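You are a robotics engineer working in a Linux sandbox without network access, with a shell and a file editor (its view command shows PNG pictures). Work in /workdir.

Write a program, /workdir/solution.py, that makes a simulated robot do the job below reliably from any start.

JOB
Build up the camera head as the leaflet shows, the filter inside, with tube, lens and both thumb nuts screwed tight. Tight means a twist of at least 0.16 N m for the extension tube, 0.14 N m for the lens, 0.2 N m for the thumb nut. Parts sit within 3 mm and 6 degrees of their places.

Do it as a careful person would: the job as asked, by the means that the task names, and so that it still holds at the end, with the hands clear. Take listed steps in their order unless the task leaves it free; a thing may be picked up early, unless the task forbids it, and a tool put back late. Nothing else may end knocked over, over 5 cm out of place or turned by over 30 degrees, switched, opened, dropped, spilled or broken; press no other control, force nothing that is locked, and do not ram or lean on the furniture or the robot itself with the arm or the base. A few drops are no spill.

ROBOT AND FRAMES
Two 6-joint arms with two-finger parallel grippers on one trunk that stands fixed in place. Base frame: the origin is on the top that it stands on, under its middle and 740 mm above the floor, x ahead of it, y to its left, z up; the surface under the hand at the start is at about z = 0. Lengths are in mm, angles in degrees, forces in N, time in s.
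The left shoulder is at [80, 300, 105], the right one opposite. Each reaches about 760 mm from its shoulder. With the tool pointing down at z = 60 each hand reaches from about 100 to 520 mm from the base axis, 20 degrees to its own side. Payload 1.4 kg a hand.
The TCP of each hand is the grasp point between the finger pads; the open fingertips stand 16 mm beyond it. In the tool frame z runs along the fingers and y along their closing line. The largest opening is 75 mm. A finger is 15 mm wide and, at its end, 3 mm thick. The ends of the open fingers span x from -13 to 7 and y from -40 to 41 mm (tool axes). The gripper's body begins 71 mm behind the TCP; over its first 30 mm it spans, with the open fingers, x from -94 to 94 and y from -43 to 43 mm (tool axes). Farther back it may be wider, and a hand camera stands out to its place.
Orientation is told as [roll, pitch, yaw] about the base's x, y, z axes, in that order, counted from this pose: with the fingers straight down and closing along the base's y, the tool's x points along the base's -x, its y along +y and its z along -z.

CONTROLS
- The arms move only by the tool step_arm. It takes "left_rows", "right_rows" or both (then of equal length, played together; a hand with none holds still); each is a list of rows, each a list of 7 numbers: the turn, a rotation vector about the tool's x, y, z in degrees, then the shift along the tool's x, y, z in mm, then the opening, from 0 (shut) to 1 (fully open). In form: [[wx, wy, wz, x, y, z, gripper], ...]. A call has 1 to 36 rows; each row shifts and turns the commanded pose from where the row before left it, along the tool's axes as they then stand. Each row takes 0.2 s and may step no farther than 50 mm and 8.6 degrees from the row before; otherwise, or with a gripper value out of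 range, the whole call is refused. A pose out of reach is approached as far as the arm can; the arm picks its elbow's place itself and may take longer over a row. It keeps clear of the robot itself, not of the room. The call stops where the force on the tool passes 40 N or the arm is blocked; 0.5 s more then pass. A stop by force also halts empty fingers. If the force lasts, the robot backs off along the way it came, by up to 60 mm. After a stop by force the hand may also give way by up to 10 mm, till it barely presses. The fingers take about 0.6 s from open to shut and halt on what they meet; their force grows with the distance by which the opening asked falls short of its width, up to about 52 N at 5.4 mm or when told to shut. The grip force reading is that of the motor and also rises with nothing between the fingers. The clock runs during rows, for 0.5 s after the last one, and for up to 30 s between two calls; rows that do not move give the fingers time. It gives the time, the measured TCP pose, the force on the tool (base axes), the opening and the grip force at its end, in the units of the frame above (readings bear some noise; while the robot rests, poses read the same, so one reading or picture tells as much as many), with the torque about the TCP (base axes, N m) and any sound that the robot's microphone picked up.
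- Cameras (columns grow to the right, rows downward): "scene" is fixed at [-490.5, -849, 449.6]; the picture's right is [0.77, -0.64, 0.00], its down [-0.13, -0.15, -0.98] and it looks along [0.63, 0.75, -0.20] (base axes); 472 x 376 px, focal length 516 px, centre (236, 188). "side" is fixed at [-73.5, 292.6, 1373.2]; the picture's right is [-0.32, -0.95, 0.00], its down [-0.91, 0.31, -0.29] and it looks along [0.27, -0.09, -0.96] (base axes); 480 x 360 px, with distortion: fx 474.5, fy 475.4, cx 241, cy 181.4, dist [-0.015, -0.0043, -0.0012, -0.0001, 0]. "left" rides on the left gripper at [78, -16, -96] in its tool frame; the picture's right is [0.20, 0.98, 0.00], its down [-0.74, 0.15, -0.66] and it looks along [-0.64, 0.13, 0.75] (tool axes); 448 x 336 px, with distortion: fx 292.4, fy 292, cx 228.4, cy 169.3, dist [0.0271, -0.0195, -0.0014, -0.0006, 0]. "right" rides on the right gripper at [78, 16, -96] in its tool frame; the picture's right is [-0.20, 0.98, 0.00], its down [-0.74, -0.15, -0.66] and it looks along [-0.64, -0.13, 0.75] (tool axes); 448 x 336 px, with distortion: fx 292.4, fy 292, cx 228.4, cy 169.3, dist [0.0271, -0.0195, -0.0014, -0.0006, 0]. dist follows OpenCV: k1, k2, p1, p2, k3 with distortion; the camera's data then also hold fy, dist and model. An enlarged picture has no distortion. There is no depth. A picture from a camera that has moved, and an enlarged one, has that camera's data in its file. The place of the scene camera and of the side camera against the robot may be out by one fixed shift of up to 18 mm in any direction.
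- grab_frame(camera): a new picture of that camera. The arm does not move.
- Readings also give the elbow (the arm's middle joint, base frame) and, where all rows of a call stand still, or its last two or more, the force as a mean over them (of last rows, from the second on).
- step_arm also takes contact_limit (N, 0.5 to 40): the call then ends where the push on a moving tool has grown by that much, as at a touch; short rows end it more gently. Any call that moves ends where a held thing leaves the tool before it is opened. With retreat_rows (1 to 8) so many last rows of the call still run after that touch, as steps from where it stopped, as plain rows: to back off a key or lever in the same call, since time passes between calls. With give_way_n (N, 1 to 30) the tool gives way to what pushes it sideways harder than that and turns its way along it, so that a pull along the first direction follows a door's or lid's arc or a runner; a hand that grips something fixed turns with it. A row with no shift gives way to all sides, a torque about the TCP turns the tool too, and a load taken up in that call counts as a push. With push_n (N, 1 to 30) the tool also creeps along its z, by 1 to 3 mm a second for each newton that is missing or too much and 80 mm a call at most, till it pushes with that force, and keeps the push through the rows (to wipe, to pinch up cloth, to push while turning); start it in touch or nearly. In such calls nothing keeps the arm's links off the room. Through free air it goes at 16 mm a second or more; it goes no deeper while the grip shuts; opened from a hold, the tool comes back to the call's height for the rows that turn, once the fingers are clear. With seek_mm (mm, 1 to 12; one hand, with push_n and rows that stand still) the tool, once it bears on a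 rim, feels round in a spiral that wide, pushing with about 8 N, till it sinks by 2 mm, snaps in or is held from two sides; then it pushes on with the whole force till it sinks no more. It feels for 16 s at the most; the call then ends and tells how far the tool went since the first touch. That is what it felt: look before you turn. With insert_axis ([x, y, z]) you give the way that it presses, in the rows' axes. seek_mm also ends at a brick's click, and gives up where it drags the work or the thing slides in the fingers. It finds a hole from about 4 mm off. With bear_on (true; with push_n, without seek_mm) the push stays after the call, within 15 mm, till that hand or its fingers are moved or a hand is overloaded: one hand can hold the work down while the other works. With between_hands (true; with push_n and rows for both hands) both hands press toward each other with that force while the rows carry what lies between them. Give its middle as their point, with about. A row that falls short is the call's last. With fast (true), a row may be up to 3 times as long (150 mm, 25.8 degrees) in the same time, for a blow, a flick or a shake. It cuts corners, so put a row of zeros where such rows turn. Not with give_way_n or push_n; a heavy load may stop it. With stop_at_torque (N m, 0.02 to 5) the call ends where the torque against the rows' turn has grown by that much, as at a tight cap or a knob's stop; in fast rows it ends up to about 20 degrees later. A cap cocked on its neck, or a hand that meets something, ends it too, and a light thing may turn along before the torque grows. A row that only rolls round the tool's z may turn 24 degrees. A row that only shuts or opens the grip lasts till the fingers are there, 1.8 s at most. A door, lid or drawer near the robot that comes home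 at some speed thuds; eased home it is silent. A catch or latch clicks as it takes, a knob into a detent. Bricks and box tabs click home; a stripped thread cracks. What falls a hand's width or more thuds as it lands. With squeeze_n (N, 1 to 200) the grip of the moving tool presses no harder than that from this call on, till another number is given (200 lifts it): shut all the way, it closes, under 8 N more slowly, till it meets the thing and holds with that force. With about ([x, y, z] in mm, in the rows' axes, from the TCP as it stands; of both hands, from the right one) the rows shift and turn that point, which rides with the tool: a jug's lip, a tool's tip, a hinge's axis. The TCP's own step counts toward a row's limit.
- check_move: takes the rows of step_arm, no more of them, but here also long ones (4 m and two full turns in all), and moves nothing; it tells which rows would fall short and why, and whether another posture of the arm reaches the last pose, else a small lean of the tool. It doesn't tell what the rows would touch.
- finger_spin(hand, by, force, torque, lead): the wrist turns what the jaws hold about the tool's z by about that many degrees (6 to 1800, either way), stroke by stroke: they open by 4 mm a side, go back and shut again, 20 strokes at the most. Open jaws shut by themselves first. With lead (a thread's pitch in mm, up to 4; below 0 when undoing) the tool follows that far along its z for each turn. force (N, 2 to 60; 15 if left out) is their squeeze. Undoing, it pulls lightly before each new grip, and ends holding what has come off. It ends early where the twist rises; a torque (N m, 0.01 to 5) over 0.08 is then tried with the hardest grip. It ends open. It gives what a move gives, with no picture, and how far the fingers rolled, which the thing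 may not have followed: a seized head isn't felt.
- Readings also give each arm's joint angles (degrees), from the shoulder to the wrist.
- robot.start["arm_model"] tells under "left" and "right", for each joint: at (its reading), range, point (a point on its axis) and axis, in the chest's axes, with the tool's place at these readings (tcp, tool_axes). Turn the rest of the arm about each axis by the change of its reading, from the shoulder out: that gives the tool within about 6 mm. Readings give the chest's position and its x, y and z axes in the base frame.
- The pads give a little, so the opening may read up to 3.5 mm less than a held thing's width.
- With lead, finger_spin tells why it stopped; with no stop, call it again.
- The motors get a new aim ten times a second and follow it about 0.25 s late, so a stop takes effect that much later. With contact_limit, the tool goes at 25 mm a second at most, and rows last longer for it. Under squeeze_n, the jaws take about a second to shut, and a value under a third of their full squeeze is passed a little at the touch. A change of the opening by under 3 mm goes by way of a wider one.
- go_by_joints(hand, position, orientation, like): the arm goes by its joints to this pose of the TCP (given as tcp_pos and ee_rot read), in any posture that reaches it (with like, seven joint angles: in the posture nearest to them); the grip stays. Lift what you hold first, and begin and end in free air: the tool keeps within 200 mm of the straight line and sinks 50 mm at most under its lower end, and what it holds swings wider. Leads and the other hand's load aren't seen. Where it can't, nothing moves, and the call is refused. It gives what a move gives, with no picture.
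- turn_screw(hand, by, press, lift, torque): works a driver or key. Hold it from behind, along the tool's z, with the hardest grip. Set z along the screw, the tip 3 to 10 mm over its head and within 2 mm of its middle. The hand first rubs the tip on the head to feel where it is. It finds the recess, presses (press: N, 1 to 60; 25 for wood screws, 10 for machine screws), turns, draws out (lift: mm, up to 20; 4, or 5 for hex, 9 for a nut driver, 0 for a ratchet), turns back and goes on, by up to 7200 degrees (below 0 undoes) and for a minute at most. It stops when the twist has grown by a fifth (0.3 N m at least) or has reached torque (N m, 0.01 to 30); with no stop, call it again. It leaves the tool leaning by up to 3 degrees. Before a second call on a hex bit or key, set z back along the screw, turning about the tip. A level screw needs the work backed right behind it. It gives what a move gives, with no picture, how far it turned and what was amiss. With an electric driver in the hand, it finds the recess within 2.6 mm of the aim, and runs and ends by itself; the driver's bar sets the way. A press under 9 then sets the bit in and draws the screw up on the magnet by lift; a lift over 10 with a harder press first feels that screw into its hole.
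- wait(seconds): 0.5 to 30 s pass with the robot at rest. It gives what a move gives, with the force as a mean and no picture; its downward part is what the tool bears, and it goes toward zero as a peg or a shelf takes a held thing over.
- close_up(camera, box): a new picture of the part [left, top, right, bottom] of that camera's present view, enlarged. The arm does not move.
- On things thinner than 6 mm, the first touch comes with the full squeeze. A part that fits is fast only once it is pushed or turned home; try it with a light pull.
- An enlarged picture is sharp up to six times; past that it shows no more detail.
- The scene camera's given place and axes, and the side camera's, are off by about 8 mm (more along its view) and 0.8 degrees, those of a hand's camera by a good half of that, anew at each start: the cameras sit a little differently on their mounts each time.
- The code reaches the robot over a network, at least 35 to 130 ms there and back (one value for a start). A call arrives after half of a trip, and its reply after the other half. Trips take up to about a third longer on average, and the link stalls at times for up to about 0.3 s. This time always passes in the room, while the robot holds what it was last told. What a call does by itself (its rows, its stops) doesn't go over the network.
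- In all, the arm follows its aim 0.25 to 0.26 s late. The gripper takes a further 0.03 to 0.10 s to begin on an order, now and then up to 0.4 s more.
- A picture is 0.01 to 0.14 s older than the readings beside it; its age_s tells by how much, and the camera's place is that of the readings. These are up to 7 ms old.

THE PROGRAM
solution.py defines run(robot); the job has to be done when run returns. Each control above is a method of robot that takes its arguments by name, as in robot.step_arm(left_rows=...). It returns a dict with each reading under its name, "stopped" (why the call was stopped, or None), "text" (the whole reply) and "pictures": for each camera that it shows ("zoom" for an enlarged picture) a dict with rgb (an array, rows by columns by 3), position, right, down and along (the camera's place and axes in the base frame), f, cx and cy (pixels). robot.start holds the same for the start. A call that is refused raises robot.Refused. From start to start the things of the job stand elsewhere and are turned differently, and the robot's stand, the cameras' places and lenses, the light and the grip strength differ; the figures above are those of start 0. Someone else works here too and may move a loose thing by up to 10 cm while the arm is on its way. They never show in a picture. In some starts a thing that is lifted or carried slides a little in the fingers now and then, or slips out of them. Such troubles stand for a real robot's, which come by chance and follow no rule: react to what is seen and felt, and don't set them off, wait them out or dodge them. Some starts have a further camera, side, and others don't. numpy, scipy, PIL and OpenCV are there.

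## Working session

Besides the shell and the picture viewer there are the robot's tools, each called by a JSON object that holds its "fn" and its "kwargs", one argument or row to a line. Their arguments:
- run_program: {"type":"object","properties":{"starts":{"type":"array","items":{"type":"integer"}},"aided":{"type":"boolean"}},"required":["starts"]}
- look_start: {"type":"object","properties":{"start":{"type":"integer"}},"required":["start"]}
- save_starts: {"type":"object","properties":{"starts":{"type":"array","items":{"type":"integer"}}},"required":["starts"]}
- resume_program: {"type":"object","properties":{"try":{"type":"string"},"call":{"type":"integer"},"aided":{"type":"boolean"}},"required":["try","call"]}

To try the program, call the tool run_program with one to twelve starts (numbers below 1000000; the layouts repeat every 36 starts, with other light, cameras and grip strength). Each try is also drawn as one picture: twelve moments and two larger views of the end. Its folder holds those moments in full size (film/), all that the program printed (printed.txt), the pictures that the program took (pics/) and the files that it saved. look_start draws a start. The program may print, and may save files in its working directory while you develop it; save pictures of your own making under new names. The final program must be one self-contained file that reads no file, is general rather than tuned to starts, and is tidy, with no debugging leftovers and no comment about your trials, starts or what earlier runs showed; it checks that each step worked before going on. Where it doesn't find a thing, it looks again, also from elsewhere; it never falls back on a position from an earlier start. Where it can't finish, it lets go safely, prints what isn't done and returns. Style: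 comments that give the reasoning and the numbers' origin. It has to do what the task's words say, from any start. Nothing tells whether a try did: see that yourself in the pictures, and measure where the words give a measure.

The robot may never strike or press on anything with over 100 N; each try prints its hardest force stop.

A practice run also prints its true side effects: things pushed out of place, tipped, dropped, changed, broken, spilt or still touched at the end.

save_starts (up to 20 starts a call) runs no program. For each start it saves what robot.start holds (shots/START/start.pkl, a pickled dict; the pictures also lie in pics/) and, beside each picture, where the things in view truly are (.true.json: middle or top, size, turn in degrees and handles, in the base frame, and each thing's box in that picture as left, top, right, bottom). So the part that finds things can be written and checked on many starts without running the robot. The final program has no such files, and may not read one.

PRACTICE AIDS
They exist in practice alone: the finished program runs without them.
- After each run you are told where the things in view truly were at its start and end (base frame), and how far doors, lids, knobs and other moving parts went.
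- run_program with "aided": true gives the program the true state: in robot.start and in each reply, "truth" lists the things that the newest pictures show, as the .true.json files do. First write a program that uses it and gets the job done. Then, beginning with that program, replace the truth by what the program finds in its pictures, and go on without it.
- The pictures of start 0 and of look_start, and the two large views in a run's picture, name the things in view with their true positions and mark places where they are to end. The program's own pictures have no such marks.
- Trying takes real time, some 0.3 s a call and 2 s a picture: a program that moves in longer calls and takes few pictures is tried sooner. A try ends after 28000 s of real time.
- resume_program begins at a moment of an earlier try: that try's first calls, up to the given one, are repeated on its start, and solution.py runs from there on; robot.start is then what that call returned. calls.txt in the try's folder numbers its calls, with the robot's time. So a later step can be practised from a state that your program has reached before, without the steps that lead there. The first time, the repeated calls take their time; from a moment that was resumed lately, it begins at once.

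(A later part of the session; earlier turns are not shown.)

```bash
cd /workdir; cat src/f_see.py
```

```text
from e_hand import *  #DEV
from dataclasses import dataclass


# ----------------------------------------------------------------------------
# Looking with the hand cameras.
# ----------------------------------------------------------------------------
@dataclass(frozen=True, eq=False)
class Kind:
    name: str
    shape: Shape
    hues: tuple          # range of its colour's hue in degrees; None for black
    width: float         # between the jaws
    grip_height: float   # of the pads on it


RED_FILTER = Kind("filter", FILTER, (-30, 9), 24.5, 8.7)
EXTENSION_TUBE = Kind("extension tube", TUBE, (30, 66), 44, 12)
CAMERA_LENS = Kind("lens", LENS, None, 32.5, 24)
ORANGE_SPACER = Kind("spacer", SPACER, (7, 30), 15, 42)
RING_LIGHT = Kind("ring light", LIGHT, None, 57.5, 9)
THUMB_NUT = Kind("thumb nut", NUT, None, 25, 11)

FULL_SIZE, FULL_FOCAL, FULL_CENTRE = np.array([448, 336]), 292.0, np.array([228.0, 169.0])
MAP_STEP = 4.0
MAP = np.stack(np.meshgrid(np.arange(-160, 840, MAP_STEP), np.arange(-760, 780, MAP_STEP)), axis=-1)
IN_REACH = (np.min([np.linalg.norm(MAP - foot[:2], axis=-1) for foot in FOOT.values()], axis=0) < 660) & (MAP[..., 0] > -80)
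# Changes to the perch, for looking at the bench from elsewhere.
OTHER_PERCHES = np.array([(0, 0, 0, 0, 0, 0), (12, 22, -18, 2, 0, -40), (-12, 8, -12, -8, 0, -150)])


def room_on_map(things, height):
    """How far each point of the map is from these things, at that height."""
    return np.min([thing.distance(np.insert(MAP, 2, height, axis=-1)) for thing in things], axis=0)


class View(Picture):
    """A picture of a hand's camera, enlarged to some points with a border (mm) round them."""

    def __init__(self, hand, points=None, border=0.0):
        self.hand, self.q, self.belief = hand, hand.q, hand.belief
        self.gripper, self.arms = gripper_shape(hand.gap), hand.bodies()[:2] + hand.other.bodies()
        middle = half = FULL_SIZE / 2
        if points is not None:
            seen = apply(inv(self.camera), points)
            pixels = np.clip(seen[:, :2] / np.maximum(seen[:, 2:], 20) * FULL_FOCAL + FULL_CENTRE, 0, FULL_SIZE)
            extent = np.ptp(pixels, axis=0) + 2 * border * FULL_FOCAL / max(seen[:, 2].mean(), 20)
            half = half * np.clip((extent / FULL_SIZE).max(), 1 / 6, 1)
            middle = np.clip((pixels.min(0) + pixels.max(0)) / 2, half, FULL_SIZE - half)
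        box = np.r_[middle - half, middle + half].round().astype(int).tolist()
        super().__init__(hand.cell.call("close_up", camera=hand.name, box=box)["pictures"]["zoom"])

    @property
    def camera(self):
        return self.belief.camera(self.hand.name, self.q)

    def screens(self, ignore):
        """All that can stand in the way of a view, but for the things to ignore."""
        own = Thing(self.gripper, self.belief.tool(self.hand.name, self.q))
        return [own] + self.arms + [thing for thing in self.hand.cell.things if thing not in ignore]

    def hider(self, thing):
        camera = self.camera
        screens = [(other.shape, inv(other.pose) @ camera) for other in self.screens([thing])]
        return lambda points: np.any([shape.hides(apply(T, points), T[:3, 3], 0.6) for shape, T in screens], axis=0)

    def silhouette(self, things, grow=0):
        mask, to_camera = np.zeros(self.rgb.shape[:2], np.uint8), inv(self.camera)
        for thing in things:
            for piece in thing.shape.pieces:
                points = apply(to_camera @ thing.pose, piece)
                if points[:, 2].min() < 20:   # partly behind the camera: keep what is in front
                    points = np.linspace(points[:, None], points, 12).reshape(-1, 3)
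                    points = points[points[:, 2] > 20]
                if len(points):
                    cv2.fillConvexPoly(mask, cv2.convexHull(self.project(points).round().astype(np.int32)), 1)
        return cv2.dilate(mask, np.ones((2 * grow + 1,) * 2, np.uint8)) > 0

    def blind(self, ignore=()):
        """Where the known things, but for those to ignore, cover the picture."""
        return self.silhouette(self.screens(ignore), 3)

    def measure(self, thing, doubt, poses=None, tries=3, level=False, slide=0):
        """Fits a thing that lies within doubt (mm) of its pose, or of one of those given.

        With level, it keeps its height and tilt. Across the view it may be farther off by slide (mm).
        """
        to_camera, guesses, prior = inv(self.camera), [], None
        for pose in to_camera @ np.array([thing.pose] if poses is None else poses):
            middle = apply(pose, thing.shape.middle)
            distance = np.linalg.norm(middle)
            step = 5 * distance / (thing.shape.reach * self.f)   # share of the distance that makes 5 pixels of size
            n = 0 if level else min(int(doubt / distance / step + 0.5), 3)
            guesses += [shifted(pose, middle * step * k) for k in range(-n, n + 1)]
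        if level:
            axes = np.kron(np.eye(2), to_camera[:3, :3])
            prior = to_camera @ thing.pose, axes @ np.diag(np.array([0.1, 0.1, 100, 100, 100, 0.5]) ** -2) @ axes.T
        reach = min((doubt + slide) * self.f / distance, 170)
        return search(thing.shape, self, guesses, reach, self.hider(thing), prior, tries)

    @cached_property
    def blueness(self):
        return (self.smooth[..., 2] - self.smooth[..., 0]) / (self.smooth.sum(axis=2) + 30)

    @cached_property
    def bench(self):
        """Where the blue bench top shows."""
        blue = self.blueness > max(0.5 * np.percentile(self.blueness, 90), 0.05)
        return cv2.morphologyEx(blue.astype(np.uint8), cv2.MORPH_OPEN, np.ones((7, 7), np.uint8)) > 0   # not blue print

    def coloured(self, kind):
        """Where the picture has the colour of that kind of part."""
        hue, saturation, value = np.moveaxis(cv2.cvtColor(self.smooth / 255, cv2.COLOR_RGB2HSV), -1, 0)
        if kind.hues is None:
            return value < 0.55 * np.percentile(value[self.bench] if self.bench.any() else value, 70)
        return (wrap(hue) > kind.hues[0]) & (wrap(hue) < kind.hues[1]) & (saturation > 0.36) & (value > 0.08)

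    def on_map(self, mask, height, blind):
        """A mask laid on the level plane at that height: 1 in it, -1 outside, 0 where blind or out of view."""
        points = apply(inv(self.camera), np.insert(MAP, 2, height, axis=-1).reshape(-1, 3))
        pixels = self.project(points).clip(-99, 999).reshape(MAP.shape).astype(np.float32)
        return cv2.remap(np.where(blind, 0, 2 * mask - 1).astype(np.float32), pixels, None, cv2.INTER_LINEAR)


def peaks(score, count, apart):
    """The highest places of a map, at least apart (mm) from each other, as (score, row, column)."""
    score, found = score.astype(np.float32), []
    for _ in range(count):
        _, best, _, at = cv2.minMaxLoc(score)
        found.append((best, *at[::-1]))
        cv2.circle(score, at, int(apart / MAP_STEP), -9, -1)
    return found


def likely_poses(covered, shape, height, yaws, count, area=IN_REACH):
    """Level poses at which the shape's cut at that height covers the bench and leaves it bare all round."""
    n = int((shape.reach + 14) / MAP_STEP)
    grid = np.insert(np.stack(np.meshgrid(*[np.arange(-n, n + 1) * MAP_STEP] * 2), axis=-1), 2, height, axis=-1)
    scores = []
    for yaw in yaws:
        distance = shape.distance(grid @ about(2, yaw))
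        inside, border = distance < 0, (distance > 2) & (distance < 14)
        scores.append(cv2.filter2D(covered, -1, inside / inside.sum() - border / border.sum(), borderType=cv2.BORDER_CONSTANT))
    scores = np.array(scores)
    return [(score, frame(about(2, yaws[scores[:, row, column].argmax()]), (*MAP[row, column], 0)))
            for score, row, column in peaks(np.where(area, scores.max(axis=0), -9), count, 30)]


def hidden_share(things, points, eyes):
    """For one eye or each of many, the share of the points that lie behind any of the things."""
    pairs = np.array(np.broadcast_arrays(points, eyes[..., None, :]))
    hidden = [thing.shape.hides(*apply(inv(thing.pose), pairs.reshape(2, -1, 3))) for thing in things]
    return np.any(hidden, axis=0).reshape(pairs.shape[1:-1]).mean(axis=-1)


def find_view(hand, points, cost, distances, ignore=(), room=25):
    """The posture of least cost from which the hand's camera sees the points, or None.

    cost(q, way) is given the postures and the directions from the points to the camera.
    """
    mount, target = hand.belief.pose((hand.name, "mount")), np.mean(points, axis=0)
    sight = mount[:3, :3] @ unit([0, -0.25, 1])   # above the fingers in the picture
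    pitch, nod, roll, distance = np.array(list(product(range(-10, 111, 12), range(-45, 46, 15), range(-105, 106, 15), distances))).T
    R = about(2, heading(target - FOOT[hand.name])) @ about(1, -pitch) @ about(0, nod) @ about(2, roll) @ TOOL_DOWN
    q = hand.postures(frame(R, target - R @ mount[:3, 3] - distance[:, None] * (R @ sight)))
    usable = (hand.margin(q) > 6) & (q[:, 1] > -50) & (q[:, 2] > 35) & (q[:, 2] < 150)
    if not usable.any():
        return None
    q, way, distance = q[usable], -(R @ sight)[usable], distance[usable]
    screens = [thing for thing in hand.cell.things + hand.other.bodies() if thing not in ignore]
    hidden = hidden_share(screens, points, target + distance[:, None] * way)
    order = np.argsort(cost(q, way) + 8 * hidden + 0.002 * distance + 0.003 * abs(q - hand.q).sum(axis=1))
    q = q[order[hidden[order] < 0.7]]
    for first in range(0, len(q), 30):
        free = hand.clearance(q[first:first + 30], WIDEST) > room
        if free.any():
            return q[first + free.argmax()]
    return None


def elevation(way):
    return np.degrees(np.arcsin(way[..., 2]))


def sight_fingers(hand):
    """Learns how the camera sits on the hand from the open fingers."""
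    def predict():
        return inv(hand.belief.pose((hand.name, "mount")))

    for offset in OTHER_PERCHES:
        hand.travel(PERCH + offset)
        view = View(hand)
        expected, slopes = hand.belief.slopes(predict)
        prior = expected, inv(4 * slopes @ hand.belief.covariance @ slopes.T)
        fit = search(view.gripper, view, [shifted(expected, z * UP) for z in range(-12, 13, 4)], 45, prior=prior)
        if fit.score > 0.55 and hand.belief.learn(predict, fit):
            return
    raise Missing(f"the {hand.name} fingers do not show in their camera")


def is_base(fit):
    return fit.score > 0.66 and fit.count > 60


def sight_base(hand, doubt=4.0):
    """Learns where the hand is from the camera base, as far as it is in view."""
    base = hand.cell.base
    view = View(hand, apply(base.pose, BASE.corners), doubt + 2)
    poses = [base.pose @ frame(about(2, 3 * k)) for k in range(-int(doubt / 15), int(doubt / 15) + 1)]
    fit = view.measure(base, doubt, poses)
    learnt = is_base(fit) and hand.belief.learn(lambda: inv(view.camera) @ hand.belief.pose("base"), fit)
    hand.cell.refresh()
    return learnt


class Survey:
    """Finds the things on the bench."""

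    def __init__(self, cell):
        self.cell, self.views = cell, []
        self.close_looks = []   # the places that were looked at closely, each with the way to the camera

    def sweep(self, offset):
        """New pictures of the whole bench, from a posture near the perch. Shut fingers hide least."""
        self.views = []
        self.cell.park()
        for hand in self.cell.hands:
            hand.opening = 2
            for swing in (-35, 0, 35, 70):
                hand.travel(np.r_[swing, PERCH[1:]] + offset)
                self.views.append(View(hand))
            hand.opening = WIDEST
            hand.park()

    def things_of(self, *shapes):
        return [thing for thing in self.cell.things if thing.shape in shapes]

    def find_base(self):
        for offset in OTHER_PERCHES:
            self.sweep(offset)
            if self.spot_base():
                return
        raise Missing("the camera base is nowhere to be seen")

    def spot_base(self):
        cell, guesses = self.cell, []
        for view in self.views:
            covered = view.on_map(~view.bench, PLATE_TOP, view.blind())
            guesses += [(*guess, view) for guess in likely_poses(covered, BASE, PLATE_TOP - 1, range(0, 180, 10), 3)]
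        for _, pose, view in sorted(guesses, key=lambda guess: -guess[0]):
            poses = [pose @ frame(about(2, yaw)) for yaw in range(-12, 13, 4)]
            fit = view.measure(Thing(BASE, pose), 40, poses, tries=5)
            if is_base(fit):
                seen = view.camera @ fit.pose
                upright = frame(about(2, heading(seen[:3, 0])), apply(seen, BASE.middle) * (1, 1, 0))
                cell.belief.restart("base", upright, [0.01, 0.01, 10, 40, 40, 0.01])
                cell.base = Thing(BASE, cell.belief.pose("base"))
                cell.things.append(cell.base)
                return True
        return False

    def calibrate(self, hand, count=7):
        """Looks at the base with the wrist in postures that differ as much as they can."""
        done, points = [hand.q], apply(self.cell.base.pose, [(x, 0, 70) for x in (-60, -30, 0, 30, 60)])

        def cost(q, way):
            unlike = np.linalg.norm((q[:, None] - done) * (1.2, 1.5, 1.2, 1, 1, 0.4), axis=-1).min(axis=1)
            return -0.03 * unlike + 0.05 * np.maximum(40 - elevation(way), 0)

        good = 0
        while good < count and len(done) <= 2 * count:
            q = find_view(hand, points, cost, (220, 300, 400, 500), [self.cell.base], room=30)
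            if q is None:
                break
            hand.travel(q)
            done.append(q)
            good += sight_base(hand, 45 / (1 + good))
        hand.park()
        if good < 3:
            raise Trouble(f"the {hand.name} camera gets too few clear views of the base")

    def find_outlined(self, shape, height, yaws, kind=None, area=IN_REACH):
        """Finds a large thing by the patch of bench that it covers, and checks it by its edges."""
        known = self.things_of(BOARD, REST) if kind else []
        maps = np.array([view.on_map(~view.bench, height, view.silhouette(view.screens(known), 2)) for view in self.views])
        covered = maps.sum(axis=0) / (abs(maps).sum(axis=0) + 0.3)
        best, best_merit = None, 0 if kind else 4   # a part gets a closer look afterwards
        for _, pose in likely_poses(covered, shape, height, yaws, 4, area):
            thing, fits = Thing(shape, pose, kind), []
            counts = [len(outline(shape, inv(v.camera) @ pose, v, v.hider(thing))[0]) for v in self.views]
            for view in [self.views[i] for i in np.argsort(counts)[::-1][:3] if counts[i] > 20]:
                fits.append(view.measure(thing, 14, level=kind is None, slide=height))
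                if fits[-1].score > 0.6 and fits[-1] is max(fits, key=lambda fit: fit.merit):
                    thing.pose = view.camera @ fits[-1].pose
            merit = sum(fit.merit - 0.05 * fit.count for fit in fits)
            if merit > best_merit:
                best, best_merit = thing, merit
        return best

    def map_bench(self):
        """Finds what else stands on the bench. The tall leaflet, which faces the robot from behind the base, matters most."""
        by_the_base = np.linalg.norm(MAP - self.cell.base.middle[:2], axis=-1) < 380
        for number, offset in enumerate(OTHER_PERCHES):
            if number:
                self.sweep(offset)
            leaflet = self.find_outlined(LEAFLET, 4, range(-160, -20, 3), area=by_the_base)
            if leaflet:
                self.cell.things.append(leaflet)
                break
        for shape in (BOARD, REST):
            thing = self.find_outlined(shape, 5, range(0, 180, 5))
            if thing:
                self.cell.things.append(thing)
        self.cell.unmapped.clear()

    def likely_places(self, kind):
        """Where the pictures show a patch like that kind of part: on the bench, then on the base's plate."""
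        if kind is RING_LIGHT:
            rough = self.find_outlined(LIGHT, 9, range(0, 180, 5), RING_LIGHT)
            return [np.r_[rough.middle[:2], LIGHT.middle[2]]] if rough else []
        bare = np.array([view.on_map(view.bench, 0, False) for view in self.views]).max(axis=0) > 0.5
        bench = cv2.morphologyEx(bare.astype(np.uint8), cv2.MORPH_CLOSE, np.ones((61, 61), np.uint8)) * IN_REACH
        plate = (room_on_map([self.cell.base], PLATE_TOP - 2) < 0) & (room_on_map([self.cell.base], PLATE_TOP + 9) > 7)
        size, places = max(kind.width / 3, 6) / MAP_STEP, []
        for area, floor, under, count in ((bench, 0, BOARD, 4), (plate, PLATE_TOP, BASE, 1)):
            height, ignore = floor + kind.shape.middle[2], self.things_of(under)
            maps = np.array([view.on_map(view.coloured(kind), height, view.blind(ignore)) for view in self.views])
            share = maps.clip(0, 1).sum(axis=0) / (abs(maps).sum(axis=0) + 0.5)
            score = area * (cv2.GaussianBlur(share, (0, 0), size) - 1.3 * cv2.GaussianBlur(share, (0, 0), 10))
            places += [np.r_[MAP[row, column], height] for value, row, column in peaks(score, count, 32) if value > 0.05]
        return places

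    def hidden_places(self):
        """Patches of bench that would hold a small part and that no picture shows, those near the base first."""
        maps = [view.on_map(view.bench, 8, view.blind(self.things_of(BOARD, REST))) for view in self.views]
        hidden = (abs(np.array(maps)).max(axis=0) < 0.5) & (room_on_map(self.cell.things, 20) > 12) & IN_REACH
        share = cv2.GaussianBlur(hidden.astype(np.float32), (0, 0), 8 / MAP_STEP)
        score = np.where(share > 0.4, share - np.linalg.norm(MAP - self.cell.base.middle[:2], axis=-1) / 300, -9)
        return [np.r_[MAP[row, column], 8] for value, row, column in peaks(score, 6, 70) if value > -9]

    def approach(self, place, part=None):
        """Brings a hand's camera to where it sees a place closely, from another side than before, and gives that hand."""
        def cost(_, way):
            before = sum(way @ other > 0.85 for seen, other in self.close_looks if np.linalg.norm(seen - place) < 30)
            return abs(elevation(way) - 52) / 15 + before

        points = place + np.array(list(product((-12, 12), (-12, 12), (-3, 8))))
        for hand in sorted(self.cell.hands, key=lambda hand: np.linalg.norm(place - FOOT[hand.name])):
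            hand.other.park()
            q = find_view(hand, points, cost, (220, 280, 350), [part, *self.things_of(BOARD, REST)])
            if q is not None:
                hand.opening = WIDEST
                hand.travel(q)
                if self.cell.base.distance(place) < 40:   # here a part's place against the base counts most
                    sight_base(hand)
                self.close_looks.append((place, unit(hand.belief.camera(hand.name, q)[:3, 3] - place)))
                return hand
        return None

    def look_about(self):
        """Takes ever more pictures, and yields whenever there are new ones; with the number of the sweep."""
        for number, offset in enumerate(OTHER_PERCHES):
            if number or not self.views:
                self.sweep(offset)
            yield number
            for place in self.hidden_places():
                hand = self.approach(place)
                note('BEHIND', place, hand and hand.name)  #DEV
                if hand:
                    self.views.append(View(hand))
                    yield number

    def find(self, kind):
        """One more loose part of that kind. Each place that the pictures suggest is looked at closely, once a sweep."""
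        checked = [[] for _ in OTHER_PERCHES]
        for number in self.look_about():
            for place in self.likely_places(kind):
                if all(np.linalg.norm(place - other) > 20 for other in checked[number]):
                    checked[number].append(place)
                    hand = self.approach(place)
                    note('CHECK', kind.name, place, hand and hand.name)  #DEV
                    part = hand and recognise(hand, kind, place)
                    if part:
                        self.cell.things.append(part)
                        return part
        return None

    def confirm(self, part):
        """Whether a part is still about where it was last seen."""
        hand = self.approach(part.middle, part)
        return hand is not None and sight_part(hand, part, 12)


def resting(kind, R, place, floor=0.0):
    """The pose of a part that is turned by R, has its middle over a place and touches that floor."""
    return frame(R, np.r_[(place - R @ kind.shape.middle)[:2], floor - (kind.shape.corners @ R[2]).min()])


def resting_poses(kind, place):
    """The ways a part can lie at a place, in groups: upright, leaning, upside down, on its side."""
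    if kind is RING_LIGHT:
        groups = [[about(2, a) @ about(1, tilt) for a in range(0, 180, 5) for tilt in tilts] for tilts in ([0], [-10, 10], [180])]
    else:
        groups = [[about(2, a) @ about(0, tilt) for a in range(0, 360, step)]
                  for tilt, step in ((0, 360), (16, 45), (180, 360), (90, 12))]
    return [[resting(kind, R, place, place[2] - kind.shape.middle[2] + 2) for R in group] for group in groups]


def convincing(view, kind, fit):
    """Whether a fit has that kind's edges and colour."""
    thing = Thing(kind.shape, view.camera @ fit.pose, kind)
    patch = view.silhouette([thing]) & ~view.silhouette(view.screens(view.hand.cell.things))
    colour = ~view.bench if kind is RING_LIGHT else view.coloured(kind)
    return fit.score > 0.5 and fit.count > 30 and patch.any() and colour[patch].mean() > 0.35


def recognise(hand, kind, place, spread=30):
    """The part of that kind that the hand's camera shows near a place, however it lies."""
    cell, view = hand.cell, View(hand, [place], spread + kind.shape.reach)

    def best_of(kind):
        found = [(0, None)]
        for poses in resting_poses(kind, place):
            fit = view.measure(Thing(kind.shape, frame(p=place)), 3, poses, slide=spread + 15)
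            thing = Thing(kind.shape, view.camera @ fit.pose, kind)
            corners = apply(thing.pose, kind.shape.corners)
            under = [other.shape.corners[:, 2].max() for other in cell.things
                     if other.shape in (BASE, BOARD, REST, LIGHT) and other.distance(corners).min() < 6]
            borne = -9 < corners[:, 2].min() < max(under, default=0) + 8
            taken = any(other.kind and other.distance(thing.middle) < 3 for other in cell.things)
            if borne and not taken and fit.score > 0.6 and convincing(view, kind, fit):
                # The fit that explains most edges wins; upside down, being rare, has to win clearly.
                found.append((fit.merit * (0.7 if thing.pose[2, 2] < -0.7 else 1), thing))
        return max(found, key=lambda item: item[0])

    merit, thing = best_of(kind)
    # The lens's glass is as large and nearly as dark as a nut, so the two have to compete.
    if merit < 10 or kind is THUMB_NUT and best_of(CAMERA_LENS)[0] > merit or not sight_part(hand, thing, 6):
        return None
    # A spacer's ends are alike. The one that points up, or else to the arm, is the easier to have on top.
    if kind is ORANGE_SPACER and thing.pose[:3, 2] @ (2 * UP + unit(FOOT[hand.name] - thing.middle)) < 0:
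        thing.pose = thing.pose @ turned_about(frame(), about(0, 180), kind.shape.middle)
    return thing


def sight_part(hand, thing, doubt):
    """Measures a loose part anew; False if it is not within doubt (mm) of where it was."""
    view = View(hand, apply(thing.pose, thing.shape.corners), doubt + 2)
    fit = view.measure(thing, doubt)
    if not convincing(view, thing.kind, fit):
        return False
    thing.pose = view.camera @ fit.pose
    return True
```

```bash
cd /workdir; cat src/d_belief.py src/e_hand.py
```

```text
from c_shapes import *  #DEV


# ----------------------------------------------------------------------------
# Calibration. The fingers lie some degrees and millimetres from where the motors
# read them, so one Kalman filter learns both arms from the camera base, which is
# bolted down, and from the fingers in each hand's own camera.
# ----------------------------------------------------------------------------
def camera_mount(hand):
    """A hand camera's nominal pose in its tool's frame, from the robot's description."""
    m = MIRROR[hand]
    right, along = unit([-0.2031 * m, 0.9792, 0]), unit([-0.6428, -0.1333 * m, 0.7544])
    return frame(np.c_[right, np.cross(along, right), along], (78, 16 * m, -96))


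def outreach(q):
    """How far the wrist is out from the arm's foot."""
    lift, elbow = np.radians(q[..., 1]), np.radians(q[..., 2] - FOREARM_KINK)
    return SHOULDER + UPPER_ARM * np.sin(lift) + FOREARM * np.sin(lift + elbow)


def droop(q):
    """Degrees by which gravity bends shoulder and wrist beyond their readings, as fitted to pictures of the base."""
    slope, nod, none = np.radians(q[..., 1:4].sum(axis=-1)), np.radians(q[..., 4]), 0 * q[..., 0]
    return np.stack([none, outreach(q) / 630, none, 0.8 * np.sin(slope), -0.55 * np.cos(nod) * np.cos(slope), none], axis=-1)


class Belief:
    # Standard deviations before any look; poses are three turns, then three shifts.
    # "play" is the part of a joint's error that changes whenever it moves.
    ARM_DOUBT = {"root": [0.3, 0.3, 0.05, 1.5, 2, 1.2], "zero": [2, 0.7, 0.8, 3.5, 2.5, 3],
                 "mount": [0.4, 0.4, 0.4, 5, 5, 5], "play": [0.06, 0.06, 0.06, 0.12, 0.12, 0.12]}

    def __init__(self):
        doubts = {(hand, name): sd for hand in MIRROR for name, sd in self.ARM_DOUBT.items()}
        doubts.update(base=[1] * 6, held=[1] * 6)
        self.slots = {key: np.arange(6 * i, 6 * i + 6) for i, key in enumerate(doubts)}
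        self.covariance = np.diag(np.ravel(list(doubts.values())) ** 2.0)
        self.x = np.zeros(len(self.covariance))
        self.nominal = {(hand, "mount"): camera_mount(hand) for hand in MIRROR}
        # Against the bench, both arms stand tipped back by nearly a degree.
        self.nominal.update({(hand, "root"): frame(about(1, -0.9), FOOT[hand] - 0.5 * UP) for hand in MIRROR})

    def __getitem__(self, key):
        return self.x[self.slots[key]]

    def pose(self, key):
        return nudged(self.nominal[key], self[key])

    def restart(self, key, pose, doubt):
        slot = self.slots[key]
        self.nominal[key], self.x[slot] = pose, 0
        self.covariance[slot] = self.covariance[:, slot] = 0
        self.covariance[slot, slot] = np.square(doubt)

    def moved(self, hand, travel):
        slot, kept = self.slots[hand, "play"], np.exp(-abs(travel) / 0.7)
        self.x[slot] *= kept
        self.covariance[slot] *= kept[:, None]
        self.covariance[:, slot] *= kept
        self.covariance[slot, slot] += (1 - kept ** 2) * np.square(self.ARM_DOUBT["play"])

    def root(self, hand):
        return self.pose((hand, "root")) @ frame(p=-FOOT[hand])

    def tool(self, hand, q):
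        """Where the tool truly is when the motors read q."""
        return self.root(hand) @ forward(hand, q + droop(q) + self[hand, "zero"] + self[hand, "play"])

    def postures(self, hand, T):
        """What the motors read when the tool truly is at T."""
        q = postures(hand, inv(self.root(hand)) @ T) - self[hand, "zero"] - self[hand, "play"]
        return q - droop(q - droop(q))

    def camera(self, hand, q):
        return self.tool(hand, q) @ self.pose((hand, "mount"))

    def slopes(self, predict):
        """The pose that predict() gives, and how it changes with each number of the state."""
        x, pose, columns = self.x, predict(), []
        for step in 0.01 * np.eye(len(x)):
            self.x = x + step
            columns.append(difference(predict(), pose) / 0.01)
        self.x = x
        return pose, np.array(columns).T

    def learn(self, predict, fit):
        """Takes in a measured pose that predict() should give. One that is far off is refused."""
        sight, distance = unit(fit.pose[:3, 3]), np.linalg.norm(fit.pose[:3, 3])
        # A large correction is trusted less, as the filter takes it for linear.
        slack = 1 + np.linalg.norm(difference(fit.pose, predict())[3:]) / 2.5
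        noise = inv(fit.information + 1e-4 * np.eye(6)) + np.diag([0.06 ** 2] * 3 + [0.1 ** 2] * 3) * slack ** 2
        noise[3:, 3:] += np.outer(sight, sight) * (0.003 * distance) ** 2   # blur makes things look a little larger or smaller
        before = self.x
        for _ in range(3):
            pose, H = self.slopes(predict)
            surprise = difference(fit.pose, pose) + H @ (self.x - before)
            weight = inv(H @ self.covariance @ H.T + noise)
            gain = self.covariance @ H.T @ weight
            last, self.x = self.x, before + gain @ surprise
            if abs(self.x - last).max() < 1:
                break
        self.last_surprise = surprise @ weight @ surprise  #DEV
        if surprise @ weight @ surprise > 60:
            self.x = before
            return False
        self.covariance -= gain @ H @ self.covariance
        self.covariance = (self.covariance + self.covariance.T) / 2
        return True
from d_belief import *  #DEV


# ----------------------------------------------------------------------------
# Moving an arm.
# ----------------------------------------------------------------------------
# Friction leaves each joint this many degrees short of its aim; the shoulder's grows with its load.
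DEAD_BAND = np.array([0.3, 0.1, 0.55, 0.5, 0.45, 0.46])
DEAD_BAND_PER_MM = np.array([0.0, 0.0019, 0.0, 0.0, 0.0, 0.0])
LASH = np.array([0.1, 0.0, 0.0, 0.0, 0.0, 0.06])   # the joints that bear no weight trail their motors
# Every move of a joint ends a little at random, so small ones are left to as few as can do them:
# the shoulder for the height, and the two that tip the wrist, whose levers are short.
FINE = np.eye(6)[[1, 3, 4]]
PERCH = np.array([0.0, -35.0, 86.0, 84.0, 85.0, 95.0])   # drawn in and high up, the camera looking down
BRISK, CARRYING, GENTLE = 170.0, 110.0, 25.0             # mm/s
ROW_TIME = 0.2
FIRM = 25.0    # N of squeeze to carry a part
BERTH = 55.0   # the robot refuses to bring one arm much nearer than this to the other


class Trouble(Exception):
    """A step did not go as planned."""


class Missing(Trouble):
    """A thing was not found in a full search."""


class Thing:
    def __init__(self, shape, pose, kind=None):
        self.shape, self.pose, self.kind = shape, pose, kind
        self.on_base = None   # its pose in the camera base's frame, once it is built in

    @property
    def middle(self):
        return apply(self.pose, self.shape.middle)

    def distance(self, points):
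        return self.shape.distance(apply(inv(self.pose), points))


class Cell:
    """The robot and what is known of the things round it."""

    def __init__(self, robot):
        self.robot, self.belief = robot, Belief()
        self.things = [Thing(POLE, frame())] + [Thing(ARM_FOOT, frame(p=p * (1, 1, 0))) for p in FOOT.values()]
        # Till the bench is mapped, the hands stay above anything that may stand on it.
        self.unmapped = [Thing(Shape(blocks=[(120, -900, 0, 900, 900, 110), (400, -900, 0, 900, 900, 250)]), frame())]
        self.base = None
        self.last = robot.start  #DEV
        self.hands = [Hand(self, name) for name in MIRROR]
        self.hands[0].other, self.hands[1].other = self.hands[::-1]

    def call(self, control, **arguments):
        try:
            reply = getattr(self.robot, control)(**arguments)
        except self.robot.Refused as refusal:
            raise Trouble(f"{control} was refused: {refusal}") from refusal
        for hand in self.hands:
            hand.read(reply)
        self.last = reply if "clock" in reply and control != "close_up" else self.last  #DEV
        self.refresh()
        return reply

    def park(self):
        for hand in sorted(self.hands, key=lambda hand: -hand.pose[2, 3]):
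            hand.park()

    def refresh(self):
        """Brings the poses of the base, of what is built on it and of what is held up to date."""
        if self.base:
            self.base.pose = self.belief.pose("base")
        for thing in self.things:
            if thing.on_base is not None:
                thing.pose = self.base.pose @ thing.on_base
        for hand in self.hands:
            if hand.load:
                hand.load.pose = hand.pose @ self.belief.pose("held")


class Hand:
    def __init__(self, cell, name):
        self.cell, self.belief, self.name = cell, cell.belief, name
        self.q, self.other = PERCH, None
        self.load = self.origin = None   # what it holds; to which pose, how far and from what height that was lifted
        self.shunned = []                # poses of the tool at which the present step has gone wrong
        self.leaning = False             # whether a link touched something in the last move
        self.read(cell.robot.start)
        self.aim, self.opening, self.squeeze = forward(name, self.q), WIDEST, FIRM
        self.trim = np.zeros((2, 6))   # what this arm's joints add to the dead band, backward and forward

    def read(self, reply):
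        if self.name + "_tcp_pos" not in reply:
            return
        R = Rotation.from_euler("xyz", reply[self.name + "_ee_rot"], degrees=True).as_matrix() @ TOOL_DOWN
        q = postures(self.name, frame(R, reply[self.name + "_tcp_pos"]))
        q = np.clip(self.q, q - LASH, q + LASH)
        self.belief.moved(self.name, np.maximum(abs(q - self.q) - 0.04, 0))
        self.q, self.gap = q, min(round(4 * reply[self.name + "_finger_gap"]) / 4, WIDEST)

    @property
    def pose(self):
        return self.belief.tool(self.name, self.q)

    def postures(self, T):
        return self.belief.postures(self.name, T)

    def margin(self, q):
        """Degrees left to the nearest joint stop, as read or truly; below zero where a pose is out of reach."""
        true = q + self.belief[self.name, "zero"]
        return np.nan_to_num(np.minimum(np.minimum(q, true) - Q_MIN, Q_MAX - np.maximum(q, true)), nan=-90.0).min(axis=-1)

    def check_reach(self, path):
        if self.margin(np.array(path)).min() < -5:
            raise Trouble(f"a pose is out of the {self.name} arm's reach")

    def bodies(self):
        """Upper arm, forearm and gripper, as things in the other hand's way or view."""
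        places = chain(self.name, self.q)[1]
        links = [Thing(ARM_LINK, frame(turn_onto(UP, b - a), a)) for a, b in zip(places[:2], places[1:3])]
        return links + [Thing(gripper_shape(self.gap), self.pose)]

    def clearance(self, q, gap, ignore=(), bench=True):
        """For each posture, the least distance of arm and load from anything else."""
        q = np.asarray(q)
        tools, places = self.belief.tool(self.name, q), chain(self.name, q)[1]
        balls = gripper_balls(self.name, round(gap))
        s = np.linspace(0, 1, 6)[:, None]
        points = [apply(tools, balls[:, :3]), places[:, 1:2] * (1 - s) + places[:, 2:3] * s, places[:, 3:]]
        radii = [balls[:, 3], np.full(len(s), 50), (45, 48)]
        if self.load and self.load not in ignore:
            points.append(apply(tools @ self.belief.pose("held"), self.load.shape.skin))
            radii.append(np.zeros(len(self.load.shape.skin)))
        points, radii = np.concatenate(points, axis=1), np.concatenate(radii)
        least = np.minimum((points[..., 2] - radii).min(axis=1), 60) if bench else np.full(len(q), 60.0)
        for thing, berth in [(t, 0) for t in self.cell.things + self.cell.unmapped] + [(t, BERTH) for t in self.other.bodies()]:
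            if thing is self.load or thing in ignore:
                continue
            corners = apply(thing.pose, thing.shape.corners)
            outside = np.maximum(corners.min(0) - points, points - corners.max(0)).max(axis=-1) - radii - berth
            rows, columns = np.nonzero(outside < least[:, None])
            if len(rows):
                np.minimum.at(least, rows, thing.distance(points[rows, columns]) - radii[columns] - berth)
        return least

    def synchronise(self, aim=None):
        """Rows are steps, so the robot's aim can drift from the one reckoned here. This sets it outright."""
        self.aim = forward(self.name, np.clip(self.q, Q_MIN + 0.5, Q_MAX - 0.5)) if aim is None else aim
        angles = Rotation.from_matrix(self.aim[:3, :3] @ TOOL_DOWN).as_euler("xyz", degrees=True)
        self.cell.call("go_by_joints", hand=self.name, position=self.aim[:3, 3].tolist(), orientation=angles.tolist(),
                       like=np.insert(self.q, 2, 0).tolist())

    def send(self, aims, **stop):
        """Plays these poses. Any stop but one that is asked for is trouble."""
        steps = []
        for before, aim in zip([self.aim, *aims], aims):
            step = difference(aim, before)
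            count = int(max(np.linalg.norm(step[:3]) / 8.5, np.linalg.norm(step[3:]) / 49)) + 1   # a row's limits
            steps += [blend(before, aim, (k + 1) / count) for k in range(count)]
        aims = steps
        for first in range(0, len(aims), 36):
            rows = []
            for aim in aims[first:first + 36]:
                step = inv(self.aim) @ aim
                rows.append([*turn_of(step).round(1), *step[:3, 3].round(1), self.opening / WIDEST])
                self.aim = self.aim @ frame(turn(rows[-1][:3]), rows[-1][3:6])
            reply = self.cell.call("step_arm", **{self.name + "_rows": rows}, squeeze_n=self.squeeze, **stop)
            if stop and "torque" in (reply["stopped"] or ""):
                self.aim = forward(self.name, self.q)
                break
            backing_off, self.leaning = self.leaning, "leant on" in reply["text"]
            if reply["stopped"] or "out of reach" in reply["text"] or self.leaning and not backing_off:
                self.synchronise()
                raise Trouble(f"the {self.name} arm {reply['stopped'] or 'fell short of a pose or met something'}")
        return reply

    def play(self, path, learning=0.0, jaws_first=False, **stop):
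        """One row for each posture, aimed ahead by what friction will take. A miss corrects that by a share."""
        self.check_reach(path)
        lean, aims, joints = 0, [self.aim] * jaws_first, np.arange(6)
        for before, q in zip([self.q, *path], path):
            lean = np.clip(lean + (q - before) / 0.05, -1, 1)
            band = DEAD_BAND + DEAD_BAND_PER_MM * outreach(q) + self.trim[1 * (lean > 0), joints]
            aims.append(forward(self.name, np.clip(q + lean * band, Q_MIN, Q_MAX)))
        reply = self.send(aims + aims[-1:], **stop)
        self.trim[1 * (lean > 0), joints] += learning * np.clip(lean * (path[-1] - self.q), -0.5, 0.5)
        self.trim = self.trim.clip(-0.3, 0.45)
        return reply

    def spread(self, waypoints):
        """Postures at short steps through the waypoints, and the way gone at each; a degree counts as 5 mm."""
        path = np.vstack([waypoints[0]] + [np.linspace(a, b, int(abs(b - a).max() / 1.5) + 2)[1:]
                                           for a, b in zip(waypoints, waypoints[1:])])
        tools = forward(self.name, path)
        steps = inv(tools[:-1]) @ tools[1:]
        lengths = np.maximum(np.linalg.norm(steps[:, :3, 3], axis=1),
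                             5 * np.degrees(Rotation.from_matrix(steps[:, :3, :3]).magnitude()))
        return path, np.r_[0, np.cumsum(np.maximum(lengths, 3 * abs(np.diff(path, axis=0)).max(axis=1)) + 1e-6)]

    def glide(self, waypoints, speed):
        """Through these postures, easing in and out."""
        self.check_reach(waypoints)
        path, gone = self.spread([self.q, *waypoints])
        rows = np.arange(int(gone[-1] / (speed * ROW_TIME)) + 3)
        times = np.cumsum(np.minimum(np.minimum(rows, rows[::-1]) + 1, 3))
        return self.play(np.array([np.interp(times / times[-1] * gone[-1], gone, joint) for joint in path.T]).T, 0.15)

    def line(self, T, speed):
        here = self.pose
        return self.glide(self.postures(np.array([blend(here, T, s) for s in np.linspace(0.1, 1, 10)])), speed)

    def travel(self, goal):
        """To a posture by the joints, with the arm raised or drawn in as far as it takes to clear everything."""
        def lifted(q):
            raised = [q - (0, by, 0, 0, 0, 0) for by in (0, 6, 13, 22, 35, 50) if q[1] - by > -45 or not by]
            plumb = [self.postures(shifted(self.belief.tool(self.name, q), z * UP)) for z in (40, 90)]
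            plumb = [p for p in plumb if self.margin(p) > 0]
            return [[p] for p in raised + plumb] + [[p, np.r_[q[0], PERCH[1:3], q[3:]]] for p in raised[::3] + plumb[-1:]]

        self.check_reach([goal])
        gap = self.gap if self.load else self.opening
        wanted = min(20, *self.clearance([self.q, goal], gap)) - 1
        routes = [out + back[::-1] + [goal] for out in lifted(self.q) for back in lifted(goal)]
        best, best_room = None, min(wanted, 2)
        for route in sorted(routes, key=lambda route: abs(np.diff([self.q, *route], axis=0))[:, :3].sum()):
            room = self.clearance(self.spread([self.q, *route])[0], gap).min()
            if room > best_room:
                best, best_room = route, room
            if room > wanted:
                break
        if best is None:
            raise Trouble(f"the {self.name} arm has no free way")
        self.glide(best, CARRYING if self.load else BRISK)

    def park(self):
        if abs(self.q - PERCH).max() > 3:
            self.travel(PERCH)
            self.synchronise(self.aim)

    def levers(self, point):
        """How far a point of the tool goes for a degree of each of the fine joints."""
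        return (apply(self.belief.tool(self.name, self.q + 0.1 * FINE), point) - apply(self.pose, point)) / 0.1

    def inch(self, point, shift, least=0.25, learning=0.5):
        """Shifts a point of the tool by a few mm."""
        levers = self.levers(point)
        angles = np.linalg.solve(levers @ levers.T + 0.2 * np.eye(3), levers @ shift)
        step = (angles * (abs(angles) * np.linalg.norm(levers, axis=1) > least)) @ FINE
        self.play(self.q + np.linspace(0, step, int(np.linalg.norm(shift) / 2) + 2)[1:], learning)

    def settle(self, T, point, sideways, upright=1.0, tries=8):
        """Corrects till that point of the tool is within so many mm of where it would be with the tool at T."""
        for done in range(tries):
            miss = apply(T, point) - apply(self.pose, point)
            askew = np.linalg.norm(difference(T, self.pose)[:3])
            note('      settle', miss, askew)  #DEV
            if np.hypot(*miss[:2]) < sideways and abs(miss[2]) < upright and askew < 1.2:
                return
            if done > 1 and np.linalg.norm(miss) > 10:   # more than friction accounts for
                raise Trouble(f"something is in the {self.name} hand's way")
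            if np.hypot(*miss[:2]) < 2.0 and askew < 0.8:
                self.inch(point, miss * (1, 1, abs(miss[2]) > 0.6 * upright), 0.6 * sideways)
            else:
                self.glide([self.postures(T)], 2 * GENTLE)

    def set_jaws(self, opening, squeeze=FIRM):
        self.opening, self.squeeze = float(min(opening, WIDEST)), squeeze
        self.send([self.aim] * 2)
```

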